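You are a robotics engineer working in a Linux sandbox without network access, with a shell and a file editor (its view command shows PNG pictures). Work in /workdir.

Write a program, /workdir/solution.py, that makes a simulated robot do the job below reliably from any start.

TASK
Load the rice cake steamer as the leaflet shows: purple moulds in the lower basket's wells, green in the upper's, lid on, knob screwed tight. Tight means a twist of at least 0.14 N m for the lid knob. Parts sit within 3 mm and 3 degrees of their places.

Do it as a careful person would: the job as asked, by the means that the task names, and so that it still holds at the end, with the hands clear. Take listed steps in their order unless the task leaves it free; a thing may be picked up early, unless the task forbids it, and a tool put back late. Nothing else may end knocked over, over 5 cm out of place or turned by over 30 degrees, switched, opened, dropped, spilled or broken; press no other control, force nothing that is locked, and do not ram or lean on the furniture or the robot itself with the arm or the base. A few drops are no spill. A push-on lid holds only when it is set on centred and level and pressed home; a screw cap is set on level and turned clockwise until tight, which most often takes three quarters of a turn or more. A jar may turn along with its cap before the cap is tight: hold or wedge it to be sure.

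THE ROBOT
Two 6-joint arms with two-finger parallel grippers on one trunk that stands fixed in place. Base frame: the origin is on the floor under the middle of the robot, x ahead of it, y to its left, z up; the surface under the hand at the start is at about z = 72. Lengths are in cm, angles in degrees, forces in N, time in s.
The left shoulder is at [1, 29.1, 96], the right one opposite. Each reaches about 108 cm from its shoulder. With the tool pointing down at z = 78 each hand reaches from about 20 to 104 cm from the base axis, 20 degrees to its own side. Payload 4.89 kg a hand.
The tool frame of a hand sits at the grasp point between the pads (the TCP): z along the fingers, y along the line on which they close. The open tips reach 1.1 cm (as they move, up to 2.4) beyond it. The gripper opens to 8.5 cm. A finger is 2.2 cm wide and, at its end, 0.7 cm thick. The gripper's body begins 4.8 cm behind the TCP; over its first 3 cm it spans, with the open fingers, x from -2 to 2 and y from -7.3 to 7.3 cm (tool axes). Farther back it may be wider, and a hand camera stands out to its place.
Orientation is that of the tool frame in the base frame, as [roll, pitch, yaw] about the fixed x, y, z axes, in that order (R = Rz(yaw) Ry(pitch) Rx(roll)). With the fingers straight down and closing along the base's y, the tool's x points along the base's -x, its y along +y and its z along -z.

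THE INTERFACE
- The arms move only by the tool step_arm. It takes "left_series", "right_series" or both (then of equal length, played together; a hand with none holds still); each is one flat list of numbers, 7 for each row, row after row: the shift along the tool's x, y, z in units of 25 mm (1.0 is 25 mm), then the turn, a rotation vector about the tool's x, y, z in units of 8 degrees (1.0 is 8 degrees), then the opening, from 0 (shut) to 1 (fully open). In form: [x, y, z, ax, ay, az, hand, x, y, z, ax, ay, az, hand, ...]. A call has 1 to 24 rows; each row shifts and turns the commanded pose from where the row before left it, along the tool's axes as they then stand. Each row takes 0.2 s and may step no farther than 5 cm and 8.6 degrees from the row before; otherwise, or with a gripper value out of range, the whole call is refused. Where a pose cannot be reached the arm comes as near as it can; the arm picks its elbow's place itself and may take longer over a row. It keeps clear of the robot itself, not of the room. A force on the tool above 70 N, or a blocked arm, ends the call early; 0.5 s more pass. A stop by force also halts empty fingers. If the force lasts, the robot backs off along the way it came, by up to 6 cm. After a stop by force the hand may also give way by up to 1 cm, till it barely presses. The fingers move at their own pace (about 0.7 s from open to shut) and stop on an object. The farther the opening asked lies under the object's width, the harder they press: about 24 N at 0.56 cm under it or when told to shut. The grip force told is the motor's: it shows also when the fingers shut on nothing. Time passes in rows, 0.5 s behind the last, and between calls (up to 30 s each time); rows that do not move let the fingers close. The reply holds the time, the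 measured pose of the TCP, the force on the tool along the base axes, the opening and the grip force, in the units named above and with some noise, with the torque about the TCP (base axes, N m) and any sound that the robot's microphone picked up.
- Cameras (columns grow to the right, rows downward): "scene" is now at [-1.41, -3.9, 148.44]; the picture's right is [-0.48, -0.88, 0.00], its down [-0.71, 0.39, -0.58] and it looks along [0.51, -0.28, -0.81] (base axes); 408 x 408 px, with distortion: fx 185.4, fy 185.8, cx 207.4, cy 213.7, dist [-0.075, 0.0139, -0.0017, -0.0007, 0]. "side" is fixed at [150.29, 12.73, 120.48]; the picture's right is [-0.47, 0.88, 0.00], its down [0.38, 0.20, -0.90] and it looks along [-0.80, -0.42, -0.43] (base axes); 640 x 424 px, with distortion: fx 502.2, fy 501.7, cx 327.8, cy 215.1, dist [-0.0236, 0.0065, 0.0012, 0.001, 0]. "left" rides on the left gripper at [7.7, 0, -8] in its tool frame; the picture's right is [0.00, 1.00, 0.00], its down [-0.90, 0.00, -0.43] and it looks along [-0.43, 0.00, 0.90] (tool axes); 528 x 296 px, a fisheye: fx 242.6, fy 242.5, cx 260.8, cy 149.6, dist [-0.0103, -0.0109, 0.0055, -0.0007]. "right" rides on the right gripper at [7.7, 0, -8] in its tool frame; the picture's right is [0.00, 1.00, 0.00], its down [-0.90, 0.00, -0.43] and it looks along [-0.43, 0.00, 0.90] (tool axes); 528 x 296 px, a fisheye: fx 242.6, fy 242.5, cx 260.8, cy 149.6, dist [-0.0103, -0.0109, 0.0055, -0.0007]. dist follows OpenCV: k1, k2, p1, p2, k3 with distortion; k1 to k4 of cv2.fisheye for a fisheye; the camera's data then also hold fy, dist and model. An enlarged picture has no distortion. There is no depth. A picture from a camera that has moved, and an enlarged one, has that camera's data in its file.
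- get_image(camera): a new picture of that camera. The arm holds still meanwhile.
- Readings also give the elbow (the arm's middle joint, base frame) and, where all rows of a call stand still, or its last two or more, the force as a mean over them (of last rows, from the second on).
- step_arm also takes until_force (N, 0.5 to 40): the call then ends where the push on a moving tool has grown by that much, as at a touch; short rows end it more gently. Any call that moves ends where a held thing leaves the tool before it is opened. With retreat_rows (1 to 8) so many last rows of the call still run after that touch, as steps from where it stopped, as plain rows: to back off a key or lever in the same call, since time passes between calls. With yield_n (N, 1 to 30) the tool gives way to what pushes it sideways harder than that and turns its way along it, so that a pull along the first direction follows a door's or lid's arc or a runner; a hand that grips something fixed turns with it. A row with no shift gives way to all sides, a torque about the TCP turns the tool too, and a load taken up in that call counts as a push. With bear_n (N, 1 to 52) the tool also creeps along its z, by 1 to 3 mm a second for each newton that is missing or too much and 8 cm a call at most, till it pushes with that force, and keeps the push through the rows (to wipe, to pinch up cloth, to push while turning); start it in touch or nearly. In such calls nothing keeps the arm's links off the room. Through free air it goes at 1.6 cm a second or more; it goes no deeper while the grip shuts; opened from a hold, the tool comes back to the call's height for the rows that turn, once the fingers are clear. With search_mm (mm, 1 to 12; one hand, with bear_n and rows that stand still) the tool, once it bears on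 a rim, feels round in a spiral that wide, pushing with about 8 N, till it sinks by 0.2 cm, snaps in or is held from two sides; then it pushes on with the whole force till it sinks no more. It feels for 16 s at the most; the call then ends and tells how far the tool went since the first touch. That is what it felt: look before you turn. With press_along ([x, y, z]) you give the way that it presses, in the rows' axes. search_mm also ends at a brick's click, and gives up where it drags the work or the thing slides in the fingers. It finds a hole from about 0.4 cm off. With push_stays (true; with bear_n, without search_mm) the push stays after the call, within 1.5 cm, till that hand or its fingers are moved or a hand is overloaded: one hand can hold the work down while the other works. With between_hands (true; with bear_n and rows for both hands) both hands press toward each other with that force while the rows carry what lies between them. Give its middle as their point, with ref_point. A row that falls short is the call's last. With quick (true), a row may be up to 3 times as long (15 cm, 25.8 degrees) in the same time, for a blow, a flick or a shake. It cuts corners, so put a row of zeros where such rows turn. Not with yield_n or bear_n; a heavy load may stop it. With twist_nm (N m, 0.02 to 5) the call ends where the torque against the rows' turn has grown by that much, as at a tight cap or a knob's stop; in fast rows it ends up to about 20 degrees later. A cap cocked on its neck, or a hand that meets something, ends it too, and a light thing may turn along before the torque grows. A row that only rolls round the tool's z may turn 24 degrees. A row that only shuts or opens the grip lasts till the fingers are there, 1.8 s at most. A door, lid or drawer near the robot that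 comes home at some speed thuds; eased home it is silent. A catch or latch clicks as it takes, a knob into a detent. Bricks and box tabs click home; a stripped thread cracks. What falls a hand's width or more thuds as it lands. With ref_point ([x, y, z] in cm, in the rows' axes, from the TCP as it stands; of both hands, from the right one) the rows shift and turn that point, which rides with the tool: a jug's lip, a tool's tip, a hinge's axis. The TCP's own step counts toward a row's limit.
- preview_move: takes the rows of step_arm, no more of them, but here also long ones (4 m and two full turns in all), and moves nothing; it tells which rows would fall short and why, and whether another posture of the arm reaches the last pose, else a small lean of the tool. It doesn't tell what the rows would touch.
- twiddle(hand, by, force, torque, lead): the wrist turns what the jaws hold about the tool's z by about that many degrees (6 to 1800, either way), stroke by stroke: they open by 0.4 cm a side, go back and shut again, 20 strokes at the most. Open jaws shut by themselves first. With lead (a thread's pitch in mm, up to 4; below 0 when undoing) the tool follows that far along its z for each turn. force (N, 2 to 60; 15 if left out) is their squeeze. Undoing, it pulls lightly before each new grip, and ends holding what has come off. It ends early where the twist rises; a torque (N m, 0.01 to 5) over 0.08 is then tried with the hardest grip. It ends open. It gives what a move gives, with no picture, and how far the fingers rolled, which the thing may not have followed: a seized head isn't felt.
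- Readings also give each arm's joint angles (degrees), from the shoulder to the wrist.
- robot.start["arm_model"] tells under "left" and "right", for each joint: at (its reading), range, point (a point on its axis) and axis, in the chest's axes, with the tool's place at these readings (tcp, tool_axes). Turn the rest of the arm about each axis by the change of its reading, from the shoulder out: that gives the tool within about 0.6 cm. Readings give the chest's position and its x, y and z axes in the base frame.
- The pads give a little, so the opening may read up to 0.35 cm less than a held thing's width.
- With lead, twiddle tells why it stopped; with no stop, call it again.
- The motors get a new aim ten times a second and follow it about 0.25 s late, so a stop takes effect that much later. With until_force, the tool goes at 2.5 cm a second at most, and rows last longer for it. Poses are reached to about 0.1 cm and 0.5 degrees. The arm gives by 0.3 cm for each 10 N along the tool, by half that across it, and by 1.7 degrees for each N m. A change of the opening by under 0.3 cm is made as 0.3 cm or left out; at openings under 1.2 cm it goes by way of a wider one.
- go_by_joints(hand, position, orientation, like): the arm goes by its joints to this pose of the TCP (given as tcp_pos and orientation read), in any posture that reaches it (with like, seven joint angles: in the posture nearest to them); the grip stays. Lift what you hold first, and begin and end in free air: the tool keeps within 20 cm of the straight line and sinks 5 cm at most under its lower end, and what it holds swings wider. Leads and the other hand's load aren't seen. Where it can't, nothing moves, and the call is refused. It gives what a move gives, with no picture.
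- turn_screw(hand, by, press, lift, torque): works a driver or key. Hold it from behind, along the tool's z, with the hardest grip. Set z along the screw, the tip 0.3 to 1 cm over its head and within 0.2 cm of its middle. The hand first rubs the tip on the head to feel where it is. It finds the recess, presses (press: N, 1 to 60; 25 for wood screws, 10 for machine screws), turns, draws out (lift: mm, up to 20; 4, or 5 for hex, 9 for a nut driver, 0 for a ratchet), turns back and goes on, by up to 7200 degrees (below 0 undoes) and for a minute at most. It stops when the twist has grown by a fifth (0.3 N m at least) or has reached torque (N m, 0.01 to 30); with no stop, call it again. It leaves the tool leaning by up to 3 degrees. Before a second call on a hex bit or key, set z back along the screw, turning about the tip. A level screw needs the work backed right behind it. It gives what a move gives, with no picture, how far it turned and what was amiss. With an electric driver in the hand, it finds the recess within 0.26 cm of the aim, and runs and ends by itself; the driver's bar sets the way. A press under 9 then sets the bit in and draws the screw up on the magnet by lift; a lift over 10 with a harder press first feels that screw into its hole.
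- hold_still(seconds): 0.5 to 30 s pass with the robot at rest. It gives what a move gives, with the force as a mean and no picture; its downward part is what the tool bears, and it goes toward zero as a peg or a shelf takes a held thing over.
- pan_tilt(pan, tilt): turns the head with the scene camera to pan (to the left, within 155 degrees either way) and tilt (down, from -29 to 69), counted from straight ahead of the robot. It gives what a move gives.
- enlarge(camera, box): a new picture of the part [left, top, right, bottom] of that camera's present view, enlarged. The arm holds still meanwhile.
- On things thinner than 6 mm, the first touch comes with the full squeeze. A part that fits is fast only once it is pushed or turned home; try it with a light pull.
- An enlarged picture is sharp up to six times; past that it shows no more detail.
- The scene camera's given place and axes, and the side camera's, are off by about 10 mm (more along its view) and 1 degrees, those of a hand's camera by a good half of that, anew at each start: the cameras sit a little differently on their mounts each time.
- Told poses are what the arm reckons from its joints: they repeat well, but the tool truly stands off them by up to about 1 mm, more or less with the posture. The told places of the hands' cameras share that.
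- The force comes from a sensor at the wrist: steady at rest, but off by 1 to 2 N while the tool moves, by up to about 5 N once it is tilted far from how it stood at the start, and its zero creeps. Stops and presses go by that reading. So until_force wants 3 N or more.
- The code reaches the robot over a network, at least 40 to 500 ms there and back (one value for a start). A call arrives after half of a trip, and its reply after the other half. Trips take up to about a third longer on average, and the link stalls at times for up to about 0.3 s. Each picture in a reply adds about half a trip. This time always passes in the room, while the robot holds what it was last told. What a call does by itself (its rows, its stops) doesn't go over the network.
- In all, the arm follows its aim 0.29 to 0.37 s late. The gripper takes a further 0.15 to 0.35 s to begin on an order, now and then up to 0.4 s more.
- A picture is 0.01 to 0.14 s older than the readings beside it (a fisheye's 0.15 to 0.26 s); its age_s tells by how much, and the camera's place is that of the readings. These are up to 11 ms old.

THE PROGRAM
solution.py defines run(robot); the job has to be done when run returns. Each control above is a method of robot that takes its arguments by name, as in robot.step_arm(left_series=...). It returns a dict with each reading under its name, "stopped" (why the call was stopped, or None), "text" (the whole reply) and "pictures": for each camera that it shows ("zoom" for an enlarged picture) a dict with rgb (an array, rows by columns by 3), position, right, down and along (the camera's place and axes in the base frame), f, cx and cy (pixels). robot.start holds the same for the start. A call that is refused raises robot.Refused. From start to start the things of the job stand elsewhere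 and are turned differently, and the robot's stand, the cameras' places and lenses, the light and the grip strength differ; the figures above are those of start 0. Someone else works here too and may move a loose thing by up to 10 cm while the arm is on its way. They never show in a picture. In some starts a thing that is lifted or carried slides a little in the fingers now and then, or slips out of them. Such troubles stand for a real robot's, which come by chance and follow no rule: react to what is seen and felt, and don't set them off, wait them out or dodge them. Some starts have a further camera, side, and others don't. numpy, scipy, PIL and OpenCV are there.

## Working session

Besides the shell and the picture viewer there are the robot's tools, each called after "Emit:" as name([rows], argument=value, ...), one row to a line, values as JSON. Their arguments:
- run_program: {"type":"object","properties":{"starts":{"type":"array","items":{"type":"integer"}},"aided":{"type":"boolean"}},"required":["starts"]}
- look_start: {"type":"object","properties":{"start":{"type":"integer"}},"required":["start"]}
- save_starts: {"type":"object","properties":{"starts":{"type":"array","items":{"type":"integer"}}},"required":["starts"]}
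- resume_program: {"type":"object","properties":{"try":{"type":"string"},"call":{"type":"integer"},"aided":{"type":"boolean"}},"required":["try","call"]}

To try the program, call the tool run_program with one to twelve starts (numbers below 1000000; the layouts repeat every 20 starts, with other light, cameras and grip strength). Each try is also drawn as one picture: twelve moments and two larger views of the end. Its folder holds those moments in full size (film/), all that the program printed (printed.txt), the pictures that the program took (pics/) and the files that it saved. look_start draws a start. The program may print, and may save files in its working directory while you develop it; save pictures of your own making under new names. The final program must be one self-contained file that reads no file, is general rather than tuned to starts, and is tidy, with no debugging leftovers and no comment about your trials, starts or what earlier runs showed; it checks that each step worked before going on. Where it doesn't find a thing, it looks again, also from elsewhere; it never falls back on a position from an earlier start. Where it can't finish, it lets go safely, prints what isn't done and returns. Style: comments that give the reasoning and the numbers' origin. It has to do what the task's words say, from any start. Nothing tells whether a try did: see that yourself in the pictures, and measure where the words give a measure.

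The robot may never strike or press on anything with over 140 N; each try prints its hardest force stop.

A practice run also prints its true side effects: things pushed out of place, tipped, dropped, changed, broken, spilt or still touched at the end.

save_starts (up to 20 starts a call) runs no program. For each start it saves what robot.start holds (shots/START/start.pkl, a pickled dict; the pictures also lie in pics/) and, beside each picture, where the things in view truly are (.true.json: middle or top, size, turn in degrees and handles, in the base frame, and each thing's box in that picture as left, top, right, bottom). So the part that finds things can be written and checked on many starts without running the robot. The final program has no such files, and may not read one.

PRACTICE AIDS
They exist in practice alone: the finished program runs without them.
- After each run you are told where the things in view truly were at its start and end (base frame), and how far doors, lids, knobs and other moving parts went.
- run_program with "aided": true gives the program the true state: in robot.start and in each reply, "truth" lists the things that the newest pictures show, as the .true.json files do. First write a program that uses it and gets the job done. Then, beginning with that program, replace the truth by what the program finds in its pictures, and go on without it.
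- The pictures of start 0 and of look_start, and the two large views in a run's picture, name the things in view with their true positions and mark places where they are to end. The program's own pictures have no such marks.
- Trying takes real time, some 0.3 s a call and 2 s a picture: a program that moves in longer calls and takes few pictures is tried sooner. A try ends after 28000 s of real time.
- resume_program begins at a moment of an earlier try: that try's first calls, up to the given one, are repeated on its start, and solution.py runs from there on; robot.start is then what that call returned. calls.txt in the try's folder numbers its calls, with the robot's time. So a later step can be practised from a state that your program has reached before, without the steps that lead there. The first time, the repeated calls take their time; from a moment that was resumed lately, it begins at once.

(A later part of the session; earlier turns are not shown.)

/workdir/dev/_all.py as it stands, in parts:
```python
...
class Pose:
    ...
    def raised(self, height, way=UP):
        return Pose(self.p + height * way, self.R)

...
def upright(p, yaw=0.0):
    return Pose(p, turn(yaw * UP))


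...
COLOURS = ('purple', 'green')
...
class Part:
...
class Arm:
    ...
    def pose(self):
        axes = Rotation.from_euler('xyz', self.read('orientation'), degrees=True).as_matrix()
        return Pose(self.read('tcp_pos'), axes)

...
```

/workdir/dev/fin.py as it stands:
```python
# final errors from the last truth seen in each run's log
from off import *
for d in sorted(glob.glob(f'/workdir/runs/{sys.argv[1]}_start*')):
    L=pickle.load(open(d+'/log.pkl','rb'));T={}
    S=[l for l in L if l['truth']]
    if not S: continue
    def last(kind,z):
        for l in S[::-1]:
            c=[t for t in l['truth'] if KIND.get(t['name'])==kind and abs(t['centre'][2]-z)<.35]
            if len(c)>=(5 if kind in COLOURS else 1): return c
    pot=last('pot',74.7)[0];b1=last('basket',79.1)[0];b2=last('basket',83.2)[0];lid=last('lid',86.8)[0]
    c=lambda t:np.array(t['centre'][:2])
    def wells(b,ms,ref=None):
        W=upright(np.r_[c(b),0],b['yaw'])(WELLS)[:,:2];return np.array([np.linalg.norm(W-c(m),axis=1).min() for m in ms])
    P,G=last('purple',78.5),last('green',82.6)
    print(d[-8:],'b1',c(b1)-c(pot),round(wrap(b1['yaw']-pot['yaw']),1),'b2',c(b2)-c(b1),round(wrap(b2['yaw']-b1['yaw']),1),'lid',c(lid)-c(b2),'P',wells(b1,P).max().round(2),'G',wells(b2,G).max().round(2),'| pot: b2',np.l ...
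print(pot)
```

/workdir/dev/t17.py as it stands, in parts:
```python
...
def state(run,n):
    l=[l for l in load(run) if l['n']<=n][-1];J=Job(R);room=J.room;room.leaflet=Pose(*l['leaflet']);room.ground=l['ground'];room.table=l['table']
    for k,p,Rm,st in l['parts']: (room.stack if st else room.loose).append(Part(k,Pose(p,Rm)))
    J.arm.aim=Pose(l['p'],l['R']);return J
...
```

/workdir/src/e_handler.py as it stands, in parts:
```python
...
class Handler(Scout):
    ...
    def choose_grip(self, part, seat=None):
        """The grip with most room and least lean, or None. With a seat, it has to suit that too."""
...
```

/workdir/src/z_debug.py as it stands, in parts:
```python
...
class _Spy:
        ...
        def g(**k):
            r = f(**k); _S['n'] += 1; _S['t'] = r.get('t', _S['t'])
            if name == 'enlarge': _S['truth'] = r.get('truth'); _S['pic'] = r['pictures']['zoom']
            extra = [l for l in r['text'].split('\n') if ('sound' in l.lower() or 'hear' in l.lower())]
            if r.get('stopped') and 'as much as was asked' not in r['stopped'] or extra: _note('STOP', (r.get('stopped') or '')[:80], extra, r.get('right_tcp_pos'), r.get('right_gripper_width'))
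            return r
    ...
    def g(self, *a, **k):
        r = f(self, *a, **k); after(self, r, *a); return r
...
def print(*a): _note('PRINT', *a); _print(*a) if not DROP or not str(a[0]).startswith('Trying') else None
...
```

```bash
cd /workdir && cat src/d_scout.py
```

```text
# ---------------------------------------------------------------------------------------------
# Looking

WIDE = [113, 0, 409, 296]       # the largest square of the hand camera's picture: 80 degrees
SWEEPS = (0, 9, -7)             # sideways offsets of the lines from which the table is searched
LOOKING_LEANS = (0, 15, -15, 30, -30, -45)
SURVEY_HEIGHT = 108.0           # the hand passes 7 cm over the leaflet, the tallest thing here


class Scout:
    """Moves the hand camera about and keeps the model of the room up to date."""

    def __init__(self, robot):
        self.robot = robot
        self.arm = Arm(robot, 'right')
        self.room = Room()
        self.mount = Pose()         # the camera's errors of place and of colour
        self.gains = None
        self.held = None            # the part in the hand; its pose is then in the tool frame
        self.held_width = 0.0
        self.lost = []              # parts that fell or were not met, at their last known poses
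        self.dropped = False        # has anything fallen since the wells were last checked?
        self.lens = robot.start['pictures']['right']
        self.lens_pose = self.arm.pose.inverse() * camera_pose(self.lens)

    def hand(self):
        """Balls for the hand and what it holds."""
        if self.held is None:
            return hand_balls(self.arm.opening)
        return np.vstack([hand_balls(self.held_width), balls(self.held.points, 0.3)])

    def check(self, stopped=None):
        """After a move: is the part still in the hand, and did the arm get there?"""
        if self.held and abs(self.arm.width - self.held_width) > 0.3:
            fallen = Part(self.held.kind, self.arm.pose * self.held.pose)
            if self.arm.width < max(self.held_width - 1.5, 0.2):
                self.lost.append(fallen)
                self.held, self.dropped = None, True
                raise Trouble(f'the {fallen} slipped from the fingers')
            self.held_width = self.arm.width
            raise Trouble(f'the {fallen} has shifted in the fingers')
        if stopped:
            raise Trouble(f'the arm stopped ({stopped})')

    def travel(self, goal):
        way = self.room.route(self.arm.aim, goal, self.hand(), self.held and self.held.pose)
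        self.check(self.arm.move(way))

    def turning_cost(self, tool):
        """In half turns. The last joint has ends, so it may have to go the long way round."""
        now, then = posture(self.arm.aim), posture(tool)
        roll = abs(then.roll - now.roll) if now and then else 0.0
        return max(np.linalg.norm(turn_vector(tool.R @ self.arm.aim.R.T)), roll) / 180

    def look(self, points=None):
        """A picture: the widest, or one enlarged round some points."""
        box = WIDE
        if points is not None:
            q = (self.arm.pose * self.lens_pose).inverse()(points)
            # In the fisheye, the distance from the middle grows with the angle.
            uv = q[:, :2] * (self.lens['f'] * np.arctan2(span(q), q[:, 2]) / span(q))[:, None]
            uv += (self.lens['cx'], self.lens['cy'])
            size = int(np.clip(np.ptp(uv, axis=0).max() + 30, 100, 296))
            corner = np.clip((uv.min(axis=0) + uv.max(axis=0) - size) / 2,
                             0, np.array(self.lens['rgb'].shape[1::-1]) - size)
            box = [int(v) for v in (*corner, *(corner + size))]
        picture = self.robot.enlarge(camera='right', box=box)['pictures']['zoom']
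        if self.gains is None:
            self.gains = white_balance(picture['rgb'])
        return View(picture, self.arm.pose, self.arm.width, self.mount, self.gains)

    def point_camera(self, point, distance, slant=0.0, earlier=()):
        """Aim the camera at a point from a slant off plumb, and from where no earlier view was."""
        hand, solids = self.hand(), self.room.solids()
        # A held basket hangs to one side of the fingers, and the camera has to look past it.
        past = -1.4 * self.held.pose.p[1] if self.held else 0.0
        choices = []
        for yaw, lean in product(range(0, 360, 30), (0,) if self.held else LOOKING_LEANS):
            # A held part is kept upright.
            axes = turn(yaw * UP) @ self.held.pose.R.T if self.held else hand_axes(yaw, lean)
            # The line of sight runs 15 degrees off the tool's axis, well before the fingers.
            for aside in (0, 7, -7):
                sight = axes @ (-0.27 * distance, past + aside, distance)
                tool = Pose(point - sight - axes @ CAMERA_PLACE, axes)
                cost = self.turning_cost(tool) + abs(aside) / 5 + abs(lean) / 40
                cost += abs(angle_between(sight, -UP) - max(slant, 15)) / 12
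                line = balls(np.linspace(point - 0.2 * sight, point - sight, 9), 1.5)
                cost += 5 * (self.room.clearance(line, solids) < 0)
                for view in earlier:
                    apart = angle_between(sight, point - view.camera.p)
                    cost += max(3 - apart / max(slant / 2, 8), 0)
                choices.append((cost, tool))
        for _, tool in sorted(choices, key=lambda choice: choice[0]):
            if self.room.room_for(tool, hand, solids) > 2.0:
                return self.travel(tool)
        raise Trouble('there is no place to look from')

    def look_at(self, point, distance, slant=0.0, earlier=(), size=None):
        """A picture of a point, enlarged to `size` all round it if that is given."""
        self.point_camera(point, distance, slant, earlier)
        return self.look(size and point + size * heading(np.arange(0, 360, 45)))

    # -- getting to know the place --------------------------------------------------------------

    def update_room(self, view):
        """Strike out loose parts where a view shows bare table, and enter the ones it shows."""
        room = self.room
        for part in list(room.loose):
            # Only its top is sure to show in its own colour, and only from well above.
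            top = part.pose(0.8 * HEIGHT[part.kind] * UP)
            if room.stands(part) and angle_between(view.camera.p - top, UP) < 50:
                shown = view.sample('is thing', square_grid(0.5 * RADIUS[part.kind], 0.3) + top)
                if np.isfinite(shown).mean() > 0.8 and np.nanmean(shown) < 0.4:
                    room.loose.remove(part)
        for part in room.stack:
            view.hide(part.points)
        for part in detect(view, room.table):
            if self.plausible(part):
                room.note(part)

    def plausible(self, part):
        """Not a print on the leaflet, a second pot, or a handle taken for the knob."""
        room = self.room
        if room.leaflet is not None:
            x, y, _ = room.leaflet.inverse()(part.pose.p)
            if y < -LEAFLET_DEPTH or (y < 0 and abs(x) < LEAFLET_WIDTH / 2):
                return False
        pans = [other for other in room.loose + room.stack if other.kind in PANS]
        handles = [pan.pose((x, 0, 0)) for pan in pans for x in (-9.4, 9.4)]
        if part.kind == 'knob' and any(span(handle - part.pose.p) < 2.6 for handle in handles):
            return False
        return not any(part.kind == 'pot' or span(other.pose.p - part.pose.p) < PAN_RADIUS
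                       for other in room.stack)

    def nearest(self, kind, point):
        parts = [part for part in self.room.loose if part.kind == kind]
        return min(parts, key=lambda part: span(part.pose.p - point), default=None)

    def park_left_arm(self):
        """The right arm reaches everything, so the left one only makes room."""
        left = Arm(self.robot, 'left')
        high = left.aim.raised(max(SURVEY_HEIGHT - left.aim.p[2], 0))
        aside = Pose((45, 32, high.p[2]), high.R)
        self.check(left.move(between(left.aim, high, 4.5) + between(high, aside, 4.5)))

    def sweep(self, offset):
        """Pictures along the right arm's side of the table, from near to far."""
        self.arm.opening = FULL_OPENING
        for x in (38, 54, 70, 84):
            self.travel(Pose((x, -28 + offset, SURVEY_HEIGHT), hand_axes(0)))
            yield self.look()

    def calibrate(self, basket):
        """Measure the camera's mount and the table's height on a basket's steam holes.

        Turning about the plumb line shows the mount's sideways error; leaning shows the rest.
        """
        toward = bearing(basket.pose.p - ARM_BASE) - 15
        for _ in range(3):
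            sightings = []
            for yaw, lean in ((0, 0), (90, 0), (150, -25), (30, 15), (-70, -25), (-150, 0)):
                hand, solids = self.hand(), self.room.solids()
                # The arm or the leaflet may call for another side or a longer distance.
                turned = (hand_axes(toward + yaw + more, lean) for more in (0, 25, -25, 50, -50))
                tools = (Pose(basket.pose.p - axes @ (CAMERA_PLACE + (-0.3 * d, 0, d)), axes)
                         for axes in turned for d in (22, 27, 33))
                tool = next((t for t in tools if self.room.room_for(t, hand, solids) > 2.0), None)
                if tool is None:
                    continue
                self.travel(tool)
                view = self.look()
                self.update_room(view)
                basket = self.nearest('basket', basket.pose.p) or basket
                pose, holes, pixels = fit_holes(view, basket.pose, LOOSE)
                if len(holes) > 60:
                    sightings.append((view, holes, pixels))
                    seen = pose
            if len(sightings) >= 4:
                mount, pose, misfit = fit_mount(sightings, seen)
                if misfit < 0.12:       # else the basket was moved meanwhile
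                    self.mount, self.room.table = mount, pose.p[2]
                    return [view for view, _, _ in sightings]
            toward += 25
        raise Trouble('the hand camera could not be calibrated')

    def survey(self):
        """Find the pot, the leaflet and the loose parts, and calibrate the camera."""
        self.room = room = Room()
        views = []
        for offset in SWEEPS:       # further sweeps only if something is not found
            for view in self.sweep(offset):
                views.append(view)
                self.update_room(view)
            pot = max((part for part in room.loose if part.kind == 'pot'),
                      key=lambda part: part.weight, default=None)
            room.leaflet = pot and find_leaflet(views[-4:], pot.pose)
            if room.leaflet and self.nearest('basket', HUB):
                break
        else:
            raise Trouble('the pot, a basket or the leaflet was not found')
        views += self.calibrate(self.nearest('basket', HUB))
        room.loose = []
        for view in views:
            view.remount(self.mount)
            self.update_room(view)
        room.leaflet = find_leaflet(views, Pose(np.r_[pot.pose.p[:2], room.table])) or room.leaflet
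        room.stack = [self.nearest('pot', pot.pose.p) or pot]
        room.loose = [part for part in room.loose if part.kind != 'pot']
        footprints = np.vstack([part.points[:, :2] for part in room.loose + room.stack])
        room.ground = cv2.convexHull(np.float32(footprints))[:, 0]

    # -- the stack ------------------------------------------------------------------------------

    def top(self):
        """The topmost of pot, baskets and lid."""
        return [part for part in self.room.stack if part.kind in LARGE][-1]

    def refit(self, view, part):
        """A part's pose in a view, from a guess that is close; None if it is not there."""
        if part.kind == 'basket':
            pose, holes, _ = fit_holes(view, part.pose)
            return pose if len(holes) >= 30 else None
        reach = 1.5 if part.kind in LARGE else 0.7
        pose, support = fit_edges([view], part.kind, part.pose, ON_LEVEL, reach)
        if support < 0.55:
            return None
        if part.kind == 'pot':
            yaw = handle_yaw([view], pose)
            if yaw is None:
                return None
            # Of the handle line's two senses, the one whose odd well (+y) faces the leaflet.
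            behind = self.room.leaflet.p - pose.p
            pose = upright(pose.p, yaw + 180 * (heading(yaw + 90) @ behind < 0))
        return pose

    def shift_stack(self, pose):
        """The top part is seen at this pose; what lies under and in it has moved along."""
        top = self.top().pose
        change = upright(pose.p, pose.yaw) * upright(top.p, top.yaw).inverse()
        for part in self.room.stack:
            part.pose = change * part.pose

    def locate_stack(self, earlier=()):
        """Look at the stack from above; if it has been moved, from higher up and other sides."""
        top, views = self.top(), list(earlier)
        rim = EDGES[top.kind][0].height * UP
        for distance in (22, 22, 32, 32, 26):
            view = self.look_at(top.pose(rim), distance, earlier=views[-2:])
            if self.held:
                view.hide(view.tool(self.held.points), 0.3)
            pose = self.refit(view, top)
            if pose and distance < 30:
                self.shift_stack(pose)
                return view
            views.append(view)
            discs = [place for place, _ in find_discs(view, top.pose(rim)[2])
                     if span(place - top.pose.p) < 13]
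            if discs:
                place = min(discs, key=lambda place: span(place - top.pose.p))
                self.shift_stack(Pose(np.r_[place[:2], top.pose.p[2]], top.pose.R))
        raise Trouble('the pot was not found again')

    def cover_seat(self):
        """Where the next basket or the lid belongs.

        It leans up to 1 mm toward the pot's axis, within the play of a seat, so that the small
        errors of the storeys do not add up.
        """
        top, pot = self.top(), self.room.stack[0]
        pull = np.clip((pot.pose.p - top.pose.p) / 2, -0.08, 0.08) * (1, 1, 0)
        yaw = top.pose.yaw + np.clip(wrap(pot.pose.yaw - top.pose.yaw) / 2, -1, 1)
        return upright(top.pose.p + pull + (HEIGHT[top.kind] - NESTING) * UP, yaw)

    # -- parts that are not where they were -----------------------------------------------------

    def strays(self, view, kind):
        """Patches of a part's colour that no known part explains, as (middle, outline)."""
        room, top = self.room, self.top()
        for part in room.loose + room.stack:
            if FAMILY[part.kind] == FAMILY[kind]:
                for piece in pieces(part.kind):
                    view.hide(part.pose(piece), 0.3)
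        wedge = [(x, y, z) for x in (-LEAFLET_WIDTH / 2, LEAFLET_WIDTH / 2)
                 for y, z in ((0, 0), (-LEAFLET_DEPTH, 0), (-LEAFLET_SETBACK, LEAFLET_HEIGHT))]
        view.hide(room.leaflet(wedge), 1.0)
        if kind == 'knob' and top.kind == 'lid':
            view.clear_lid(top)
        found = []
        for outline in find_patches(view, kind, view.camera.p[2] - room.table - 5):
            # It is on the table, unless the line of sight goes into the top of the stack first.
            pixel = (outline.min(axis=0) + outline.max(axis=0)) / 2
            floor, level = top.pose.raised(HEIGHT[top.kind] - NESTING), 0.7 * HEIGHT[kind]
            if span(view.trace_back(pixel, floor, NESTING)) > PAN_RADIUS:
                floor = Pose(room.table * UP)
            elif kind in COLOURS:
                floor = top.pose.raised(FLOOR)
                if span(view.trace_back(pixel, floor, level)) > PAN_RADIUS - 1:
                    continue        # a mirror image in the basket's wall
            middle = floor(view.trace_back(pixel, floor, level)) - 0.2 * HEIGHT[kind] * UP
            # Farther out it is something beside the table. Only small parts roll far.
            outside = -cv2.pointPolygonTest(room.ground, tuple(map(float, middle[:2])), True)
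            if (outside < (3 if kind in LARGE else 15) and span(middle - ARM_BASE) < FARTHEST
                    and fits_size(view, outline, kind, middle)):
                found.append((middle, outline))
        return found

    def nearest_stray(self, view, kind, point, within):
        found = [stray for stray in self.strays(view, kind) if span(stray[0] - point) < within]
        return min(found, key=lambda stray: span(stray[0] - point), default=(None, None))

    def lying_on_stack(self, view, lost):
        """The pose of a basket or lid that has fallen flat onto the stack, else None."""
        seat = self.cover_seat().raised(NESTING / 2)       # between seated and lying on the rim
        if lost.kind not in LARGE or span(lost.pose.p - seat.p) > PAN_RADIUS:
            return None
        if lost.kind == 'basket':
            guess = upright(np.r_[lost.pose.p[:2], seat.p[2]], lost.pose.yaw)
            pose, holes, _ = fit_holes(view, guess, LOOSE)
            found = len(holes) > 60
        else:
            # The basket's rim is a circle of steel too, so many short fits beat one long one.
            fits = [fit_edges([view], 'lid', seat * Pose(offset), ANY_HEIGHT, 0.6)
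                    for offset in square_grid(6.0, 1.0).reshape(-1, 3)]
            pose, support = max(fits, key=lambda fit: fit[1])
            _note('  on stack', pose.p - seat.p, support)
            found = support > 0.6 and (span(pose.p - seat.p) > 1 or not self.refit(view, self.top()))
        return pose if found and abs(pose.p[2] - seat.p[2]) < 1.5 else None

    def track_down(self, lost):
        """Look for a part round its last known place, and measure it however it lies."""
        room, kind, views = self.room, lost.kind, []
        self.arm.opening = FULL_OPENING
        for distance in (32, 36, 42):
            views.append(self.look_at(np.r_[lost.middle[:2], room.table + 5], distance, 0, views))
            pose = self.lying_on_stack(views[-1], lost)
            if pose:
                room.loose.append(Part(kind, pose, 9.0))
                return
            middle, _ = self.nearest_stray(views[-1], kind, lost.middle, 0.8 * distance)
            if middle is not None:
                break
        else:
            return
        sightings, views = [], []
        large = kind in LARGE
        while len(sightings) < 3 + large and len(views) < 5 + large:
            view = self.look_at(middle, 36 if large else 22, 28, views, None if large else 5.0)
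            views.append(view)
            _, outline = self.nearest_stray(view, kind, middle, 3 + RADIUS[kind])
            if outline is not None:
                sightings.append((view, outline))
        pose = len(sightings) >= 2 and fit_stray(sightings, kind, middle, room.table)
        if pose:
            # Outlines give a small part's tilt to 10 degrees, and it cannot rest at under 45.
            if pose.tilt < (4 if large else 20) and abs(pose.p[2] - room.table) < 0.5:
                pose = upright(np.r_[Part(kind, pose).middle[:2], room.table], pose.yaw)
            room.loose.append(Part(kind, pose, 9.0))
            room.loose[-1].tried = lost.tried

    def find(self, kind):
        """A loose part of this kind: one that has fallen if there is any, else the farthest.

        There is only one lid and one knob, so of those the surest sighting is taken.
        """
        def rank(part):
            single = kind in ('lid', 'knob')
            return not self.room.stands(part), part.weight if single else span(part.pose.p - ARM_BASE)

        views = (view for offset in SWEEPS for view in self.sweep(offset))
        while True:
            while self.lost:
                self.track_down(self.lost.pop())
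            parts = [part for part in self.room.loose if part.kind == kind]
            if parts:
                return max(parts, key=rank)
            view = next(views, None)
            if view is None:
                raise Trouble(f'no {name(kind)} was found')
            self.lost += [Part(kind, Pose(middle)) for middle, _ in self.strays(view, kind)[:2]]
```

```bash
cd /workdir && cat src/a_base.py; for s in 127 200 201; do echo == $s; grep -n -B4 -A3 "missed" runs/032_start$s/notes.txt | cut -c1-170; done
```

```text
"""Load the rice cake steamer with the right arm, guided by its hand camera.

The leaflet's steps are: a basket on the pot, five purple moulds into its wells, the second
basket on the first, five green moulds, the lid, the knob. All handles end in line, and the odd
well of each basket points to the leaflet.

Every part is looked at just before it is gripped, measured again in the hand just before it is
set down, lowered till it is felt to sit, and looked at once more after it has been let go.
Lengths are in cm, angles in degrees, forces in N.
"""
import heapq
from collections import namedtuple
from itertools import islice, product

import cv2
import numpy as np
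from scipy.ndimage import gaussian_filter1d
from scipy.optimize import least_squares
from scipy.spatial import cKDTree
from scipy.spatial.transform import Rotation


class Trouble(Exception):
    """A step has not worked, and is worth another look and another try."""


class Failure(Exception):
    """The job cannot be finished."""


# ---------------------------------------------------------------------------------------------
# Geometry

UP = np.array([0.0, 0.0, 1.0])


def turn(vector):
    """The rotation matrix of a rotation vector in degrees."""
    return Rotation.from_rotvec(np.radians(vector)).as_matrix()


def turn_vector(matrix):
    return np.degrees(Rotation.from_matrix(matrix).as_rotvec())


def heading(angle):
    """Level unit vectors at these angles from x."""
    a = np.radians(angle)
    return np.stack([np.cos(a), np.sin(a), np.zeros_like(a)], axis=-1)


def bearing(vector):
    return np.degrees(np.arctan2(vector[1], vector[0]))


def wrap(angle):
    return (angle + 180.0) % 360.0 - 180.0


def span(vectors):
    """Level length: the height is left out."""
    return np.hypot(vectors[..., 0], vectors[..., 1])


def angle_between(a, b):
    return np.degrees(np.arctan2(np.linalg.norm(np.cross(a, b)), a @ b))


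def box_corners(xs, ys, zs):
    return np.array(list(product(xs, ys, zs)), float)


class Pose:
    """A place p with axes R. A part's origin is the middle of its foot, with z up its axis."""

    def __init__(self, p=(0, 0, 0), R=None):
        self.p = np.array(p, float)
        self.R = np.eye(3) if R is None else R

    def __mul__(self, other):
        return Pose(self(other.p), self.R @ other.R)

    def __call__(self, points):
        return self.p + np.asarray(points, float) @ self.R.T

    def inverse(self):
        return Pose(-self.p @ self.R, self.R.T)

    def nudged(self, change):
        """Shifted by change[:3] and turned about its origin by change[3:], in base axes."""
        return Pose(self.p + change[:3], turn(change[3:]) @ self.R)

    def raised(self, height, way=UP):
        return Pose(self.p + height * way, self.R)

    @property
    def yaw(self):
        return bearing(self.R[:, 0])

    @property
    def tilt(self):
        return angle_between(self.R[:, 2], UP)


def upright(p, yaw=0.0):
    return Pose(p, turn(yaw * UP))


def hand_axes(yaw, lean=0.0):
    """Tool axes, fingers down. At yaw 0 they close along y and the camera is on the robot's side.

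    A positive lean swings the fingers away from the camera's side, which lowers the camera.
    """
    return turn(yaw * UP) @ np.diag([-1.0, 1.0, -1.0]) @ turn([0, -lean, 0])


# ---------------------------------------------------------------------------------------------
# The parts. Sizes were measured in calibrated hand-camera pictures and by touch; heights count
# from a part's foot.

TABLE_GUESS = 72.0          # from the robot's description; the calibration measures it
PAN_RADIUS = 8.5            # pot and baskets alike
PAN_WALL = 0.4
NESTING = 0.7               # the foot of a basket or the lid sinks this far into the rim below
HANDLE_END, HANDLE_WIDTH = 10.3, 3.9
HANDLE_DROP, HANDLE_THICKNESS = 1.55, 0.8       # the handle's top lies this far under the rim
FLOOR = 0.4                 # a basket's floor
WELL_DEPTH = 0.6
WELLS = 4.6 * heading(90 + 72 * np.arange(5)) + FLOOR * UP
ROW_PITCH = 0.646           # between rows of steam holes, which run from handle to handle
DOME_TOP = 2.7              # the lid without its stud
LEAFLET_WIDTH, LEAFLET_DEPTH, LEAFLET_HEIGHT = 42.0, 19.3, 26.5
LEAFLET_SETBACK = 13.5      # of its top edge behind its foot edge
COLOURS = ('purple', 'green')
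PANS = ('pot', 'basket')
LARGE = (*PANS, 'lid')

# Circles (radius, height) on each part's surface, from the foot up.
UNDERSIDE = ((2.6, 0.0), (5.3, 0.0), (8.0, 0.0), (PAN_RADIUS, NESTING))
MOULD = ((1.3, 0.0), (1.95, 2.6), (1.95, 2.8))
PROFILE = {'pot': (*UNDERSIDE, (PAN_RADIUS, 5.4)), 'basket': (*UNDERSIDE, (PAN_RADIUS, 4.8)),
           'lid': (*UNDERSIDE, (8.55, 0.95), (6.0, 1.85), (3.0, 2.5), (0.3, 3.9)),
           'knob': ((1.05, 0.0), (1.05, 1.1), (1.62, 1.55), (1.62, 2.45), (1.1, 2.7)),
           'purple': MOULD, 'green': MOULD}
RADIUS = {kind: max(radius for radius, _ in circles) for kind, circles in PROFILE.items()}
HEIGHT = {kind: circles[-1][1] for kind, circles in PROFILE.items()}


def steam_holes():
    """A hexagonal grid on the basket's floor, out to 7.2 cm, that keeps 2.3 cm from the wells."""
    holes = np.array([[(i + j % 2 / 2) * ROW_PITCH * 2 / 3 ** 0.5, j * ROW_PITCH, FLOOR]
                      for i, j in product(range(-12, 13), repeat=2)])
    return holes[(span(holes) < 7.2) & (span(holes[:, None] - WELLS).min(axis=1) > 2.28)]


HOLES = steam_holes()

# A circle on a part that shows as an edge, where `cue` rises (sign 1) or falls (-1) outward.
# It shows only where the line of sight passes inside or outside the listed (radius, height)s.
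Edge = namedtuple('Edge', 'radius height cue sign inside outside', defaults=((), ()))


def mould_edges(colour):
    rim, lip, batter, foot = (1.95, 2.8), (1.74, 2.8), (1.66, 2.33), (1.32, 0.24)
    return [Edge(*rim, colour, -1, outside=[foot]),
            Edge(*foot, colour + ' wall', -1, outside=[rim]),
            Edge(*lip, colour + ' batter', -1, inside=[batter]),
            Edge(*batter, colour + ' batter', -1, inside=[lip])]


def knob_edges():
    crown, skirt, foot = (1.59, 2.45), (1.59, 1.5), (1.05, 0.0)
    return [Edge(*crown, 'black', -1, outside=[skirt]), Edge(*foot, 'black', -1, outside=[skirt]),
            Edge(*skirt, 'black', -1, outside=[crown, foot])]


EDGES = {'pot': [Edge(8.49, 5.33, 'steel', -1)], 'basket': [Edge(8.49, 4.73, 'steel', -1)],
         'lid': [Edge(8.55, 0.75, 'steel', -1)], 'knob': knob_edges(),
         'purple': mould_edges('purple'), 'green': mould_edges('green')}


def pieces(kind):
    """Points on a part's convex pieces, in its own frame: the body, and a bar for the handles."""
    body = np.vstack([radius * heading(np.arange(0, 360, 15)) + height * UP
                      for radius, height in PROFILE[kind]])
    top = HEIGHT[kind] - HANDLE_DROP
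    bar = box_corners((-HANDLE_END, HANDLE_END), (-HANDLE_WIDTH / 2, 0, HANDLE_WIDTH / 2),
                      (top - HANDLE_THICKNESS, top))
    return [body, bar] if kind in PANS else [body]


def hull(kind):
    return np.vstack(pieces(kind))


def name(kind):
    return kind + ' mould' * (kind in COLOURS)


class Part:
    def __init__(self, kind, pose, weight=0.0):
        self.kind, self.pose = kind, pose
        self.weight = weight        # how good the sighting was that the pose comes from
        self.tried = []             # the hand's axes in the grips tried on it so far

    def __str__(self):
        return name(self.kind)

    @property
    def middle(self):
        return self.pose(HEIGHT[self.kind] / 2 * UP)

    @property
    def points(self):
        return self.pose(hull(self.kind))

    @property
    def askew(self):
        return self.pose.tilt > 1.0

    def solids(self):
        """The part as upright rings: rows of (x, y, inner radius, outer radius, bottom, top)."""
        if self.askew:
            return np.array([[x, y, 0, 0.3, z - 0.3, z + 0.3] for x, y, z in self.points])
        radius, height = RADIUS[self.kind], HEIGHT[self.kind]
        rings = [(0, 0, 0, radius, 0, height)]
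        if self.kind == 'lid':
            rings = [(0, 0, 0, radius, 0, 1.5), (0, 0, 0, 6.5, 0, DOME_TOP), (0, 0, 0, 0.3, 0, height)]
        elif self.kind in PANS:
            rings = [(0, 0, radius - PAN_WALL, radius, 0, height),
                     (0, 0, 0, radius, 0, FLOOR + WELL_DEPTH)]
            rings += [(x, y, 0, 1.2, 0, height - HANDLE_DROP)
                      for x in (-9.3, 9.3) for y in (-1.1, 1.1)]
        rings = np.array(rings, float)
        rings[:, :2] = self.pose(rings[:, :3] * (1, 1, 0))[:, :2]
        rings[:, 4:] += self.pose.p[2]
        return rings
== 127
55-[192 t350] picked green [ 29.13 -10.59  71.91] err [ 0.03  0.01 -0.09] tilt 0.0/0 [0.02 0.   4.02] 0.2 3.77
56-[194 t355] refit basket err [ 0.    0.07 -0.09] tilt 0.0/0 yaw 0.1
57-[195 t355] held green True [ 0.04 -0.03  4.09] 0.2 err [ 0.03 -0.01 -0.25] tilt 0.3/0
58-[198 t363] lowered -0.1 [-0.02  0.04 -0.1 ] [-1.   0.2  1.2]
59:[208 t378] PRINT Trying again: the fingers missed the green mould.
60-[220 t398]   refine green [ 40.06 -38.8   71.91] 0 -> [ 40.05 -38.95  71.96] 0.3 0.79
61-[220 t398] tracked green [ 30.48 -42.03  73.31] -> [(array([ 40.05, -38.95,  73.31]), 'err [ 0.05  0.05 -0.09] tilt 0.0/0')] 4
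62-[227 t408] picked green [ 40.06 -38.92  71.91] err [ 0.06  0.08 -0.09] tilt 0.0/0 [-0.03  0.    3.95] 0.2 3.79
== 200
51-[177 t350] picked green [ 45.25 -12.42  72.05] err [-0.05  0.08  0.05] tilt 0.0/0 [-0.    0.    3.94] 0.1 3.76
52-[179 t354] refit basket err [0.03 0.03 0.05] tilt 0.0/0 yaw 0.3
53-[180 t354] held green True [-0.02  0.09  4.17] 0.1 err [-0.05 -0.13  0.01] tilt 0.1/1
54-[183 t362] lowered 0.03 [ 0.01 -0.    0.03] [-0.7 -0.5  0.9]
55:[191 t376] PRINT Trying again: the fingers missed the green mould.
56-[201 t392]   refine green [ 45.08 -17.17  72.05] 0 -> [ 44.88 -17.24  71.96] 0.3 0.8
57-[201 t392] tracked green [ 35.7  -14.73  73.45] -> [(array([ 44.88, -17.24,  73.45]), 'err [-0.02 -0.04  0.05] tilt 0.0/0')] 4
58-[208 t404] picked green [ 44.95 -17.3   72.05] err [ 0.05 -0.1   0.05] tilt 0.0/0 [-0.02  0.    3.95] 0.1 3.8
== 201
17-[78 t172] picked purple [ 68.34 -18.72  72.02] err [ 0.04 -0.02  0.02] tilt 0.0/0 [-0.04  0.    3.96] 0.4 3.8
18-[80 t175] refit basket err [-0.    0.01  0.02] tilt 0.0/0 yaw -0.2
19-[81 t175] held purple True [ 0.02 -0.03  4.06] 0.4 err [ 0.03  0.04 -0.07] tilt 0.0/0
20-[84 t184] lowered -0.09 [-0.01 -0.04 -0.09] [0.1 0.4 0.3]
21:[92 t198] PRINT Trying again: the fingers missed the purple mould.
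22-[102 t214]   refine purple [ 59.82 -21.94  72.02] 0 -> [ 59.97 -21.67  71.99] 0.3 0.83
23-[102 t214] tracked purple [ 62.   -12.81  73.42] -> [(array([ 59.96, -21.67,  73.42]), 'err [-0.04 -0.07  0.02] tilt 0.0/0')] 10
24-[109 t226] picked purple [ 59.91 -21.74  72.02] err [-0.09 -0.14  0.02] tilt 0.0/0 [0.01 0.   3.97] 0.1 3.8
```

```bash
cd /workdir && for s in 204 206; do echo == $s; grep -n -B5 -A6 "fell short" runs/032_start$s/notes.txt | cut -c1-190; done; echo == 209; cat runs/032_start209/notes.txt | cut -c1-170 | head -50; python3 dev/fin.py 032
```

```text
== 204
77-[242 t437] refit lid err [0.1  0.01 0.09] tilt 0.0/0
78-[244 t439] refit lid err [0.11 0.04 0.09] tilt 0.0/0
79-[251 t452] picked knob [ 29.09 -23.76  72.04] err [ 0.19  0.04 -0.01] tilt 0.0/0 [0.19 0.   3.6 ] 6.0 3.26
80-[254 t462] held knob True [ 0.23 -0.06  3.52] 6.0 err [ 0.18 -0.03  0.13] tilt 0.3/0
81-[257 t466] lowered -0.05 [ 0.03 -0.01 -0.05] [-0.4  0.4  0.6]
82:[285 t564] PRINT Trying again: the arm stopped (it fell short of its aim).
83-[289 t569] refit lid err [0.13 0.07 0.09] tilt 0.0/0
84-[294 t577] STOP stopped in row 6 (right hand): the torque grew by the amount asked; the commande [] [72.42, -32.45, 91.41] 3.2
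85-[295 t578] screwed 0.22 [ 0.01 -0.02  2.56] [0.1  0.11 0.23]
86-[299 t583] refit lid err [0.07 0.1  0.09] tilt 0.0/0
87-[301 t585] knobfit [-0.03 -0.01  0.05] 1.0
88-[301 t585] PRINT The knob is tight at 0.22 N m.
== 206
82-[265 t476] refit lid err [-0.06  0.    0.06] tilt 0.0/0
83-[267 t477] refit lid err [-0.05  0.    0.06] tilt 0.0/0
84-[274 t490] picked knob [ 29.73 -27.68  72.01] err [-0.07 -0.08 -0.04] tilt 0.0/0 [ 0.17 -0.    3.7 ] 5.8 3.28
85-[277 t500] held knob True [ 0.29 -0.01  3.74] 5.8 err [-0.02  0.   -0.13] tilt 0.2/0
86-[280 t505] lowered -0.27 [ 0.02  0.04 -0.27] [-0.7 -0.4 -1.3]
87:[293 t548] PRINT Trying again: the arm stopped (it fell short of its aim).
88-[297 t553] refit lid err [-0.01  0.06  0.06] tilt 0.0/0
89-[317 t614] STOP stopped in row 5 (right hand): the torque grew by the amount asked; the commande [] [71.96, -32.72, 90.83] 3.19
90-[318 t616] screwed 0.24000000000000002 [0.09 0.02 2.02] [0.14 0.   0.23]
91-[322 t620] refit lid err [-0.05 -0.06  0.06] tilt 0.0/0
92-[324 t622] knobfit [ 0.01 -0.01 -0.02] 1.0
93-[324 t622] PRINT The knob is tight at 0.24 N m.
== 209
[21 t47] survey [ 0.27 -0.07 -0.67] [-0.35  0.   -0.11] 71.98 bbgggggklppppp [ 73.95 -39.47  71.98]
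[23 t63] refit pot err [-0.02  0.06 -0.02] tilt 0.0/0 yaw 0.4
[25 t67] refit pot err [-0.02  0.06 -0.02] tilt 0.0/0 yaw 0.5
[27 t70] refit basket err [-0.01  0.07 -0.02] tilt 0.0/0 yaw 0.5
[31 t78] PRINT Trying again: the fingers missed the basket.
[47 t102]   refine basket [107.19 -30.66  71.98] 0 -> [106.78 -31.4   72.09] 0.2 2.26
[47 t102] tracked basket [ 98.09 -30.43  74.38] -> [(array([106.79, -31.41,  74.38]), 'err [ 0.09  0.19 -0.02] tilt 0.0/0 yaw 0.4')] 14
[49 t106] refit pot err [-0.    0.07 -0.02] tilt 0.0/0 yaw 0.5
[51 t110] refit pot err [ 0.    0.13 -0.02] tilt 0.0/0 yaw 0.5
[51 t110] PRINT Trying again: there is no room to grip the basket.
[67 t138]   refine basket [106.59 -31.19  71.98] 0 -> [106.75 -31.4   72.07] 0.3 2.26
[67 t138] tracked basket [106.79 -31.41  74.38] -> [(array([106.76, -31.4 ,  74.38]), 'err [ 0.06  0.2  -0.02] tilt 0.0/0 yaw 0.4')] 14
[69 t142] refit pot err [-0.04  0.06 -0.02] tilt 0.0/0 yaw 0.6
[71 t146] refit pot err [-0.01  0.09 -0.02] tilt 0.0/0 yaw 0.6
[71 t146] PRINT Trying again: there is no room to grip the basket.
[87 t173]   refine basket [106.56 -31.39  71.98] 0 -> [106.76 -31.42  72.06] 0.3 2.26
[87 t173] tracked basket [106.76 -31.4   74.38] -> [(array([106.77, -31.42,  74.38]), 'err [ 0.07  0.18 -0.02] tilt 0.0/0 yaw 0.4')] 14
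[89 t178] refit pot err [-0.06  0.06 -0.02] tilt 0.0/0 yaw 0.6
[91 t182] refit pot err [ 0.    0.11 -0.02] tilt 0.0/0 yaw 0.6
[91 t182] PRINT Trying again: there is no room to grip the basket.
[107 t209]   refine basket [106.53 -31.28  71.98] 0 -> [106.69 -31.41  72.01] 0.3 2.26
[107 t209] tracked basket [106.77 -31.42  74.38] -> [(array([106.7 , -31.42,  74.38]), 'err [-0.    0.18 -0.02] tilt 0.0/0 yaw 0.5')] 14
[109 t214] refit pot err [-0.02  0.04 -0.02] tilt 0.0/0 yaw 0.5
[111 t218] refit pot err [ 0.01  0.09 -0.02] tilt 0.0/0 yaw 0.6
[111 t218] PRINT Trying again: there is no room to grip the basket.
[127 t245]   refine basket [106.6  -31.32  71.98] 0 -> [106.74 -31.41  72.01] 0.3 2.26
[127 t245] tracked basket [106.7  -31.42  74.38] -> [(array([106.75, -31.41,  74.38]), 'err [ 0.05  0.19 -0.02] tilt 0.0/0 yaw 0.4')] 14
[129 t249] refit pot err [-0.01  0.04 -0.02] tilt 0.0/0 yaw 0.6
[131 t253] refit pot err [ 0.01  0.08 -0.02] tilt 0.0/0 yaw 0.5
[131 t253] PRINT Trying again: there is no room to grip the basket.
[147 t280]   refine basket [106.56 -31.31  71.98] 0 -> [106.74 -31.41  72.21] 0.3 2.26
[147 t280] tracked basket [106.75 -31.41  74.38] -> [(array([106.75, -31.41,  74.38]), 'err [ 0.05  0.19 -0.02] tilt 0.0/0 yaw 0.6')] 14
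[149 t285] refit pot err [-0.04  0.09 -0.02] tilt 0.0/0 yaw 0.6
[151 t289] refit pot err [-0.02  0.09 -0.02] tilt 0.0/0 yaw 0.5
[151 t289] PRINT Trying again: there is no room to grip the basket.
[167 t316]   refine basket [106.48 -31.37  71.98] 0 -> [106.79 -31.38  72.09] 0.2 2.26
[167 t316] tracked basket [106.75 -31.41  74.38] -> [(array([106.79, -31.39,  74.38]), 'err [ 0.09  0.21 -0.02] tilt 0.0/0 yaw 0.4')] 14
[169 t320] refit pot err [-0.02  0.05 -0.02] tilt 0.0/0 yaw 0.6
[171 t324] refit pot err [-0.01  0.1  -0.02] tilt 0.0/0 yaw 0.4
[171 t324] PRINT Stopped: there is no room to grip the basket. Not done: the lower basket, the purple moulds, the upper basket, the green moulds, the lid, the knob.
start127 b1 [0.1 0. ] 0.0 b2 [-0.1 -0.1] 0.0 lid [0.1 0.1] P 0.15 G 0.13 | pot: b2 0.1 lid 0.1 0.24 0.2
start200 b1 [0. 0.] 0.0 b2 [-0.1  0. ] 0.0 lid [0. 0.] P 0.15 G 0.2 | pot: b2 0.1 lid 0.1 0.15 0.27
start201 b1 [0.1 0.1] 0.0 b2 [ 0.  -0.2] 0.0 lid [ 0.  -0.1] P 0.15 G 0.13 | pot: b2 0.14 lid 0.22 0.23 0.24
start202 b1 [0.1 0. ] 0.0 b2 [-0.1  0. ] 0.0 lid [ 0.  -0.1] P 0.13 G 0.13 | pot: b2 0.0 lid 0.1 0.23 0.13
start203 b1 [0.2 0.1] 0.0 b2 [-0.1  0. ] 0.0 lid [ 0.  -0.1] P 0.14 G 0.15 | pot: b2 0.14 lid 0.1 0.3 0.27
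start204 b1 [0.1 0.1] 0.0 b2 [0.2 0. ] -1.0 lid [0.  0.1] P 0.15 G 0.15 | pot: b2 0.32 lid 0.36 0.28 0.43
start205 b1 [0.1 0.1] 0.0 b2 [ 0.  -0.1] 0.0 lid [0.  0.1] P 0.15 G 0.12 | pot: b2 0.1 lid 0.14 0.23 0.21
start206 b1 [0. 0.] 0.0 b2 [-0.1  0. ] 0.0 lid [0. 0.] P 0.15 G 0.22 | pot: b2 0.1 lid 0.1 0.15 0.18
start208 b1 [0.  0.1] 0.0 b2 [0. 0.] 0.0 lid [ 0.  -0.1] P 0.19 G 0.15 | pot: b2 0.1 lid 0.0 0.18 0.2Traceback (most recent call last):
  File "/workdir/dev/fin.py", line 11, in <module>
    pot=last('pot',74.7)[0];b1=last('basket',79.1)[0];b2=last('basket',83.2)[0];lid=last('lid',86.8)[0]
                               ~~~~~~~~~~~~~~~~~~~^^^
TypeError: 'NoneType' object is not subscriptable
```

```bash
cd /workdir && cat dev/t17.py; cat dev/fin.py; cat dev/rep.sh
```

```text
from off import *
import _all
_all._note=lambda *a:None
class R: start=pickle.load(open(f'../shots/1/start.pkl','rb'))
def state(run,n):
    l=[l for l in load(run) if l['n']<=n][-1];J=Job(R);room=J.room;room.leaflet=Pose(*l['leaflet']);room.ground=l['ground'];room.table=l['table']
    for k,p,Rm,st in l['parts']: (room.stack if st else room.loose).append(Part(k,Pose(p,Rm)))
    J.arm.aim=Pose(l['p'],l['R']);return J
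def leaning_lid(J,az,tilt):
    c=J.top().pose.p;out=heading(az);R_=turn(tilt*heading(az+90));up=R_@(-out)
    rimz=J.top().pose.p[2]+4.8;foot=np.r_[c[:2],72]+out*(8.5+(rimz-72)/np.tan(np.radians(tilt)))
    return Part('lid',Pose(foot+8.3*up,R_))
if __name__=='__main__':
    J=state('022_start8',475)
    for tilt in (58,66,74):
      res=[]
      for az in range(-30,211,20):
        lid=leaning_lid(J,az,tilt);J.room.loose.append(lid);g=J.choose_grip(lid);J.room.loose.pop()
        res.append((az,g and (round(180-(lid.pose*g).tilt),round(180-g.tilt))))
      print(tilt,res)
    lid=leaning_lid(J,12,73);hand=hand_balls(2.0);S=J.room.solids();print(lid.middle)
    for cost,g,*_ in grips(lid,72):
        t=lid.pose*g
        if 180-t.tilt<30: print(round(cost,1),t.p,t.R[:,2],posture(t) is not None,round(J.room.room_for(t,hand,S),2),round(J.room.room_for(t.raised(*approach(lid)),hand,S),2))
# final errors from the last truth seen in each run's log
from off import *
for d in sorted(glob.glob(f'/workdir/runs/{sys.argv[1]}_start*')):
    L=pickle.load(open(d+'/log.pkl','rb'));T={}
    S=[l for l in L if l['truth']]
    if not S: continue
    def last(kind,z):
        for l in S[::-1]:
            c=[t for t in l['truth'] if KIND.get(t['name'])==kind and abs(t['centre'][2]-z)<.35]
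            if len(c)>=(5 if kind in COLOURS else 1): return c
    pot=last('pot',74.7)[0];b1=last('basket',79.1)[0];b2=last('basket',83.2)[0];lid=last('lid',86.8)[0]
    c=lambda t:np.array(t['centre'][:2])
    def wells(b,ms,ref=None):
        W=upright(np.r_[c(b),0],b['yaw'])(WELLS)[:,:2];return np.array([np.linalg.norm(W-c(m),axis=1).min() for m in ms])
    P,G=last('purple',78.5),last('green',82.6)
    print(d[-8:],'b1',c(b1)-c(pot),round(wrap(b1['yaw']-pot['yaw']),1),'b2',c(b2)-c(b1),round(wrap(b2['yaw']-b1['yaw']),1),'lid',c(lid)-c(b2),'P',wells(b1,P).max().round(2),'G',wells(b2,G).max().round(2),'| pot: b2',np.linalg.norm(c(b2)-c(pot)).round(2),'lid',np.linalg.norm(c(lid)-c(pot)).round(2),wells(pot,P).max().round(2),wells(pot,G).max().round(2))
print(pot)
#!/bin/bash
# rep.sh run-prefix : the eventful lines of the notes
for d in /workdir/runs/$1_start*; do echo "== $(basename $d)"; grep -E "DROPPED|tracked|PRINT|STOP|Trace|Error|File|outlines|False" $d/notes.txt | grep -v -E "torque grew|slipped from" | sed -e 's/np.float64//g; s/array//g; s/stopped in row [0-9]* (right hand)://; s/; the commanded pose//; s/  */ /g' | cut -c1-${2:-150}; done
```

```bash
cd /workdir && sed -n '277,290p' runs/032_start204/calls.txt | cut -c1-260; echo; sed -n '283,296p' runs/032_start206/calls.txt | cut -c1-260; ls runs/032_start206
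```

```text
277 535.5 s step_arm
278 537.4 s step_arm
279 543.0 s step_arm
280 546.3 s step_arm
281 548.4 s step_arm
282 553.6 s step_arm
283 555.3 s step_arm
284 560.8 s step_arm
285 564.1 s step_arm
286 565.4 s step_arm
287 567.2 s step_arm
288 568.6 s step_arm
289 568.6 s enlarge
290 570.0 s step_arm

283 516.9 s step_arm
284 518.2 s step_arm
285 524.1 s step_arm
286 527.4 s step_arm
287 529.8 s step_arm
288 530.9 s step_arm
289 532.9 s step_arm
290 538.1 s step_arm
291 539.8 s step_arm
292 545.4 s step_arm
293 548.5 s step_arm
294 549.8 s step_arm
295 551.6 s step_arm
296 553.0 s step_arm
calls.txt
film
film.png
log.pkl
notes.txt
pics
printed.txt
solution.py
```

```bash
cd /workdir/dev && cat off.py | head -30; python3 - <<'E'
from t17 import *
J=state('032_start209',27)
print([(p.kind,p.pose.p.round(1).tolist(),round(p.pose.yaw)) for p in J.room.loose+J.room.stack])
lid=[p for p in J.room.loose if p.kind=='lid'][0]
keep=[p for p in J.room.loose if p.kind in COLOURS or p.kind=='knob']
J.room.loose=keep
pot=J.room.stack[0]
J.room.stack+= [Part('basket',pot.pose.raised(4.7)),Part('basket',pot.pose.raised(5.7))]
for y in (-10,-15,-20,-25,-30,-35,-40):
    row=[]
    for x in range(104,121,2):
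        l=Part('lid',upright((x,y,72)));J.room.loose.append(l);g=J.choose_grip(l);J.room.loose.pop()
        row.append(g and round(180-g.tilt))
    print(y,row)
E
```

```text
import sys,glob,pickle,time
src=''.join(open(f).read() for f in sorted(glob.glob('/workdir/src/[a-y]_*.py')))
open('/workdir/dev/_all.py','w').write(src)
from _all import *
np.set_printoptions(precision=2,suppress=True,linewidth=170)
KIND={'steamer pot':'pot','steamer basket':'basket','steamer lid':'lid','lid knob':'knob','purple cake mould':'purple','green cake mould':'green','steamer leaflet':'leaflet'}
def views(f,mount=Pose()):
    log=pickle.load(open(f,'rb'))
    return [View(l['pic'],Pose(l['p'],l['R']),l['w'],mount) for l in log],log
def truth(log):
    T={}
    for l in log:
        for t in l['truth'] or []:
            if t['name'] in KIND: T[(KIND[t['name']],tuple(t['centre']))]=(KIND[t['name']],np.r_[t['centre'][:2],t['foot_top_z'][0]],t['yaw'])
    return list(T.values())
def near(T,kind,p):
    c=[t for t in T if t[0]==kind]
    return min(c,key=lambda t:span(t[1]-p)) if c else None
def draw(v,rgb,kind=None,pose=None,holes=None,gain=1.3):
    im=cv2.convertScaleAbs(rgb,alpha=gain);e=cv2.morphologyEx(v.hidden,cv2.MORPH_GRADIENT,np.ones((2,2)))>0;im[e]=(0,120,255)
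    if kind:
        for ed in EDGES[kind]:
            px,n=find_edge(v,ed,pose,.2)
            for q in px: cv2.circle(im,tuple(np.int32(q*16)),24,(255,255,0),-1,cv2.LINE_AA,4)
            P=v.pixels(pose(ed.radius*heading(np.arange(0,360,3.))+ed.height*UP));cv2.polylines(im,[np.int32(P*16)],True,(255,0,0),1,cv2.LINE_AA,4)
    if holes is not None:
        for q in holes: cv2.circle(im,tuple(np.int32(q*16)),40,(0,255,255),1,cv2.LINE_AA,4)
    return im
def sheet(ims,cols,name='../m.png',w=480):
    ims=[cv2.resize(i,(w,w),interpolation=cv2.INTER_AREA) for i in ims];ims+=[ims[0]*0]*(-len(ims)%cols)
[('green', [34.8, -10.0, 72.0], 0), ('green', [28.2, -8.4, 72.0], 0), ('knob', [31.0, -34.1, 72.0], 0), ('basket', [48.6, -30.9, 72.0], -142), ('green', [42.2, -13.1, 72.0], 0), ('purple', [62.3, -14.3, 72.0], 0), ('purple', [55.0, -13.1, 72.0], 0), ('green', [65.5, -7.4, 72.0], 0), ('green', [57.1, -6.4, 72.0], 0), ('lid', [107.2, -13.4, 72.0], 0), ('basket', [98.1, -30.4, 72.0], 140), ('purple', [88.6, -12.9, 72.0], 0), ('purple', [72.5, -11.4, 72.0], 0), ('purple', [78.7, -10.2, 72.0], 0), ('pot', [72.0, -27.6, 72.0], -180)]
-10 [32, 40, None, None, None, None, None, None, None]
-15 [28, 32, 40, None, None, None, None, None, None]
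-20 [24, 28, 36, None, None, None, None, None, None]
-25 [24, 28, 36, None, None, None, None, None, None]
-30 [20, 28, 36, None, None, None, None, None, None]
-35 [24, 32, 36, None, None, None, None, None, None]
-40 [40, 44, None, None, None, None, None, None, None]
```

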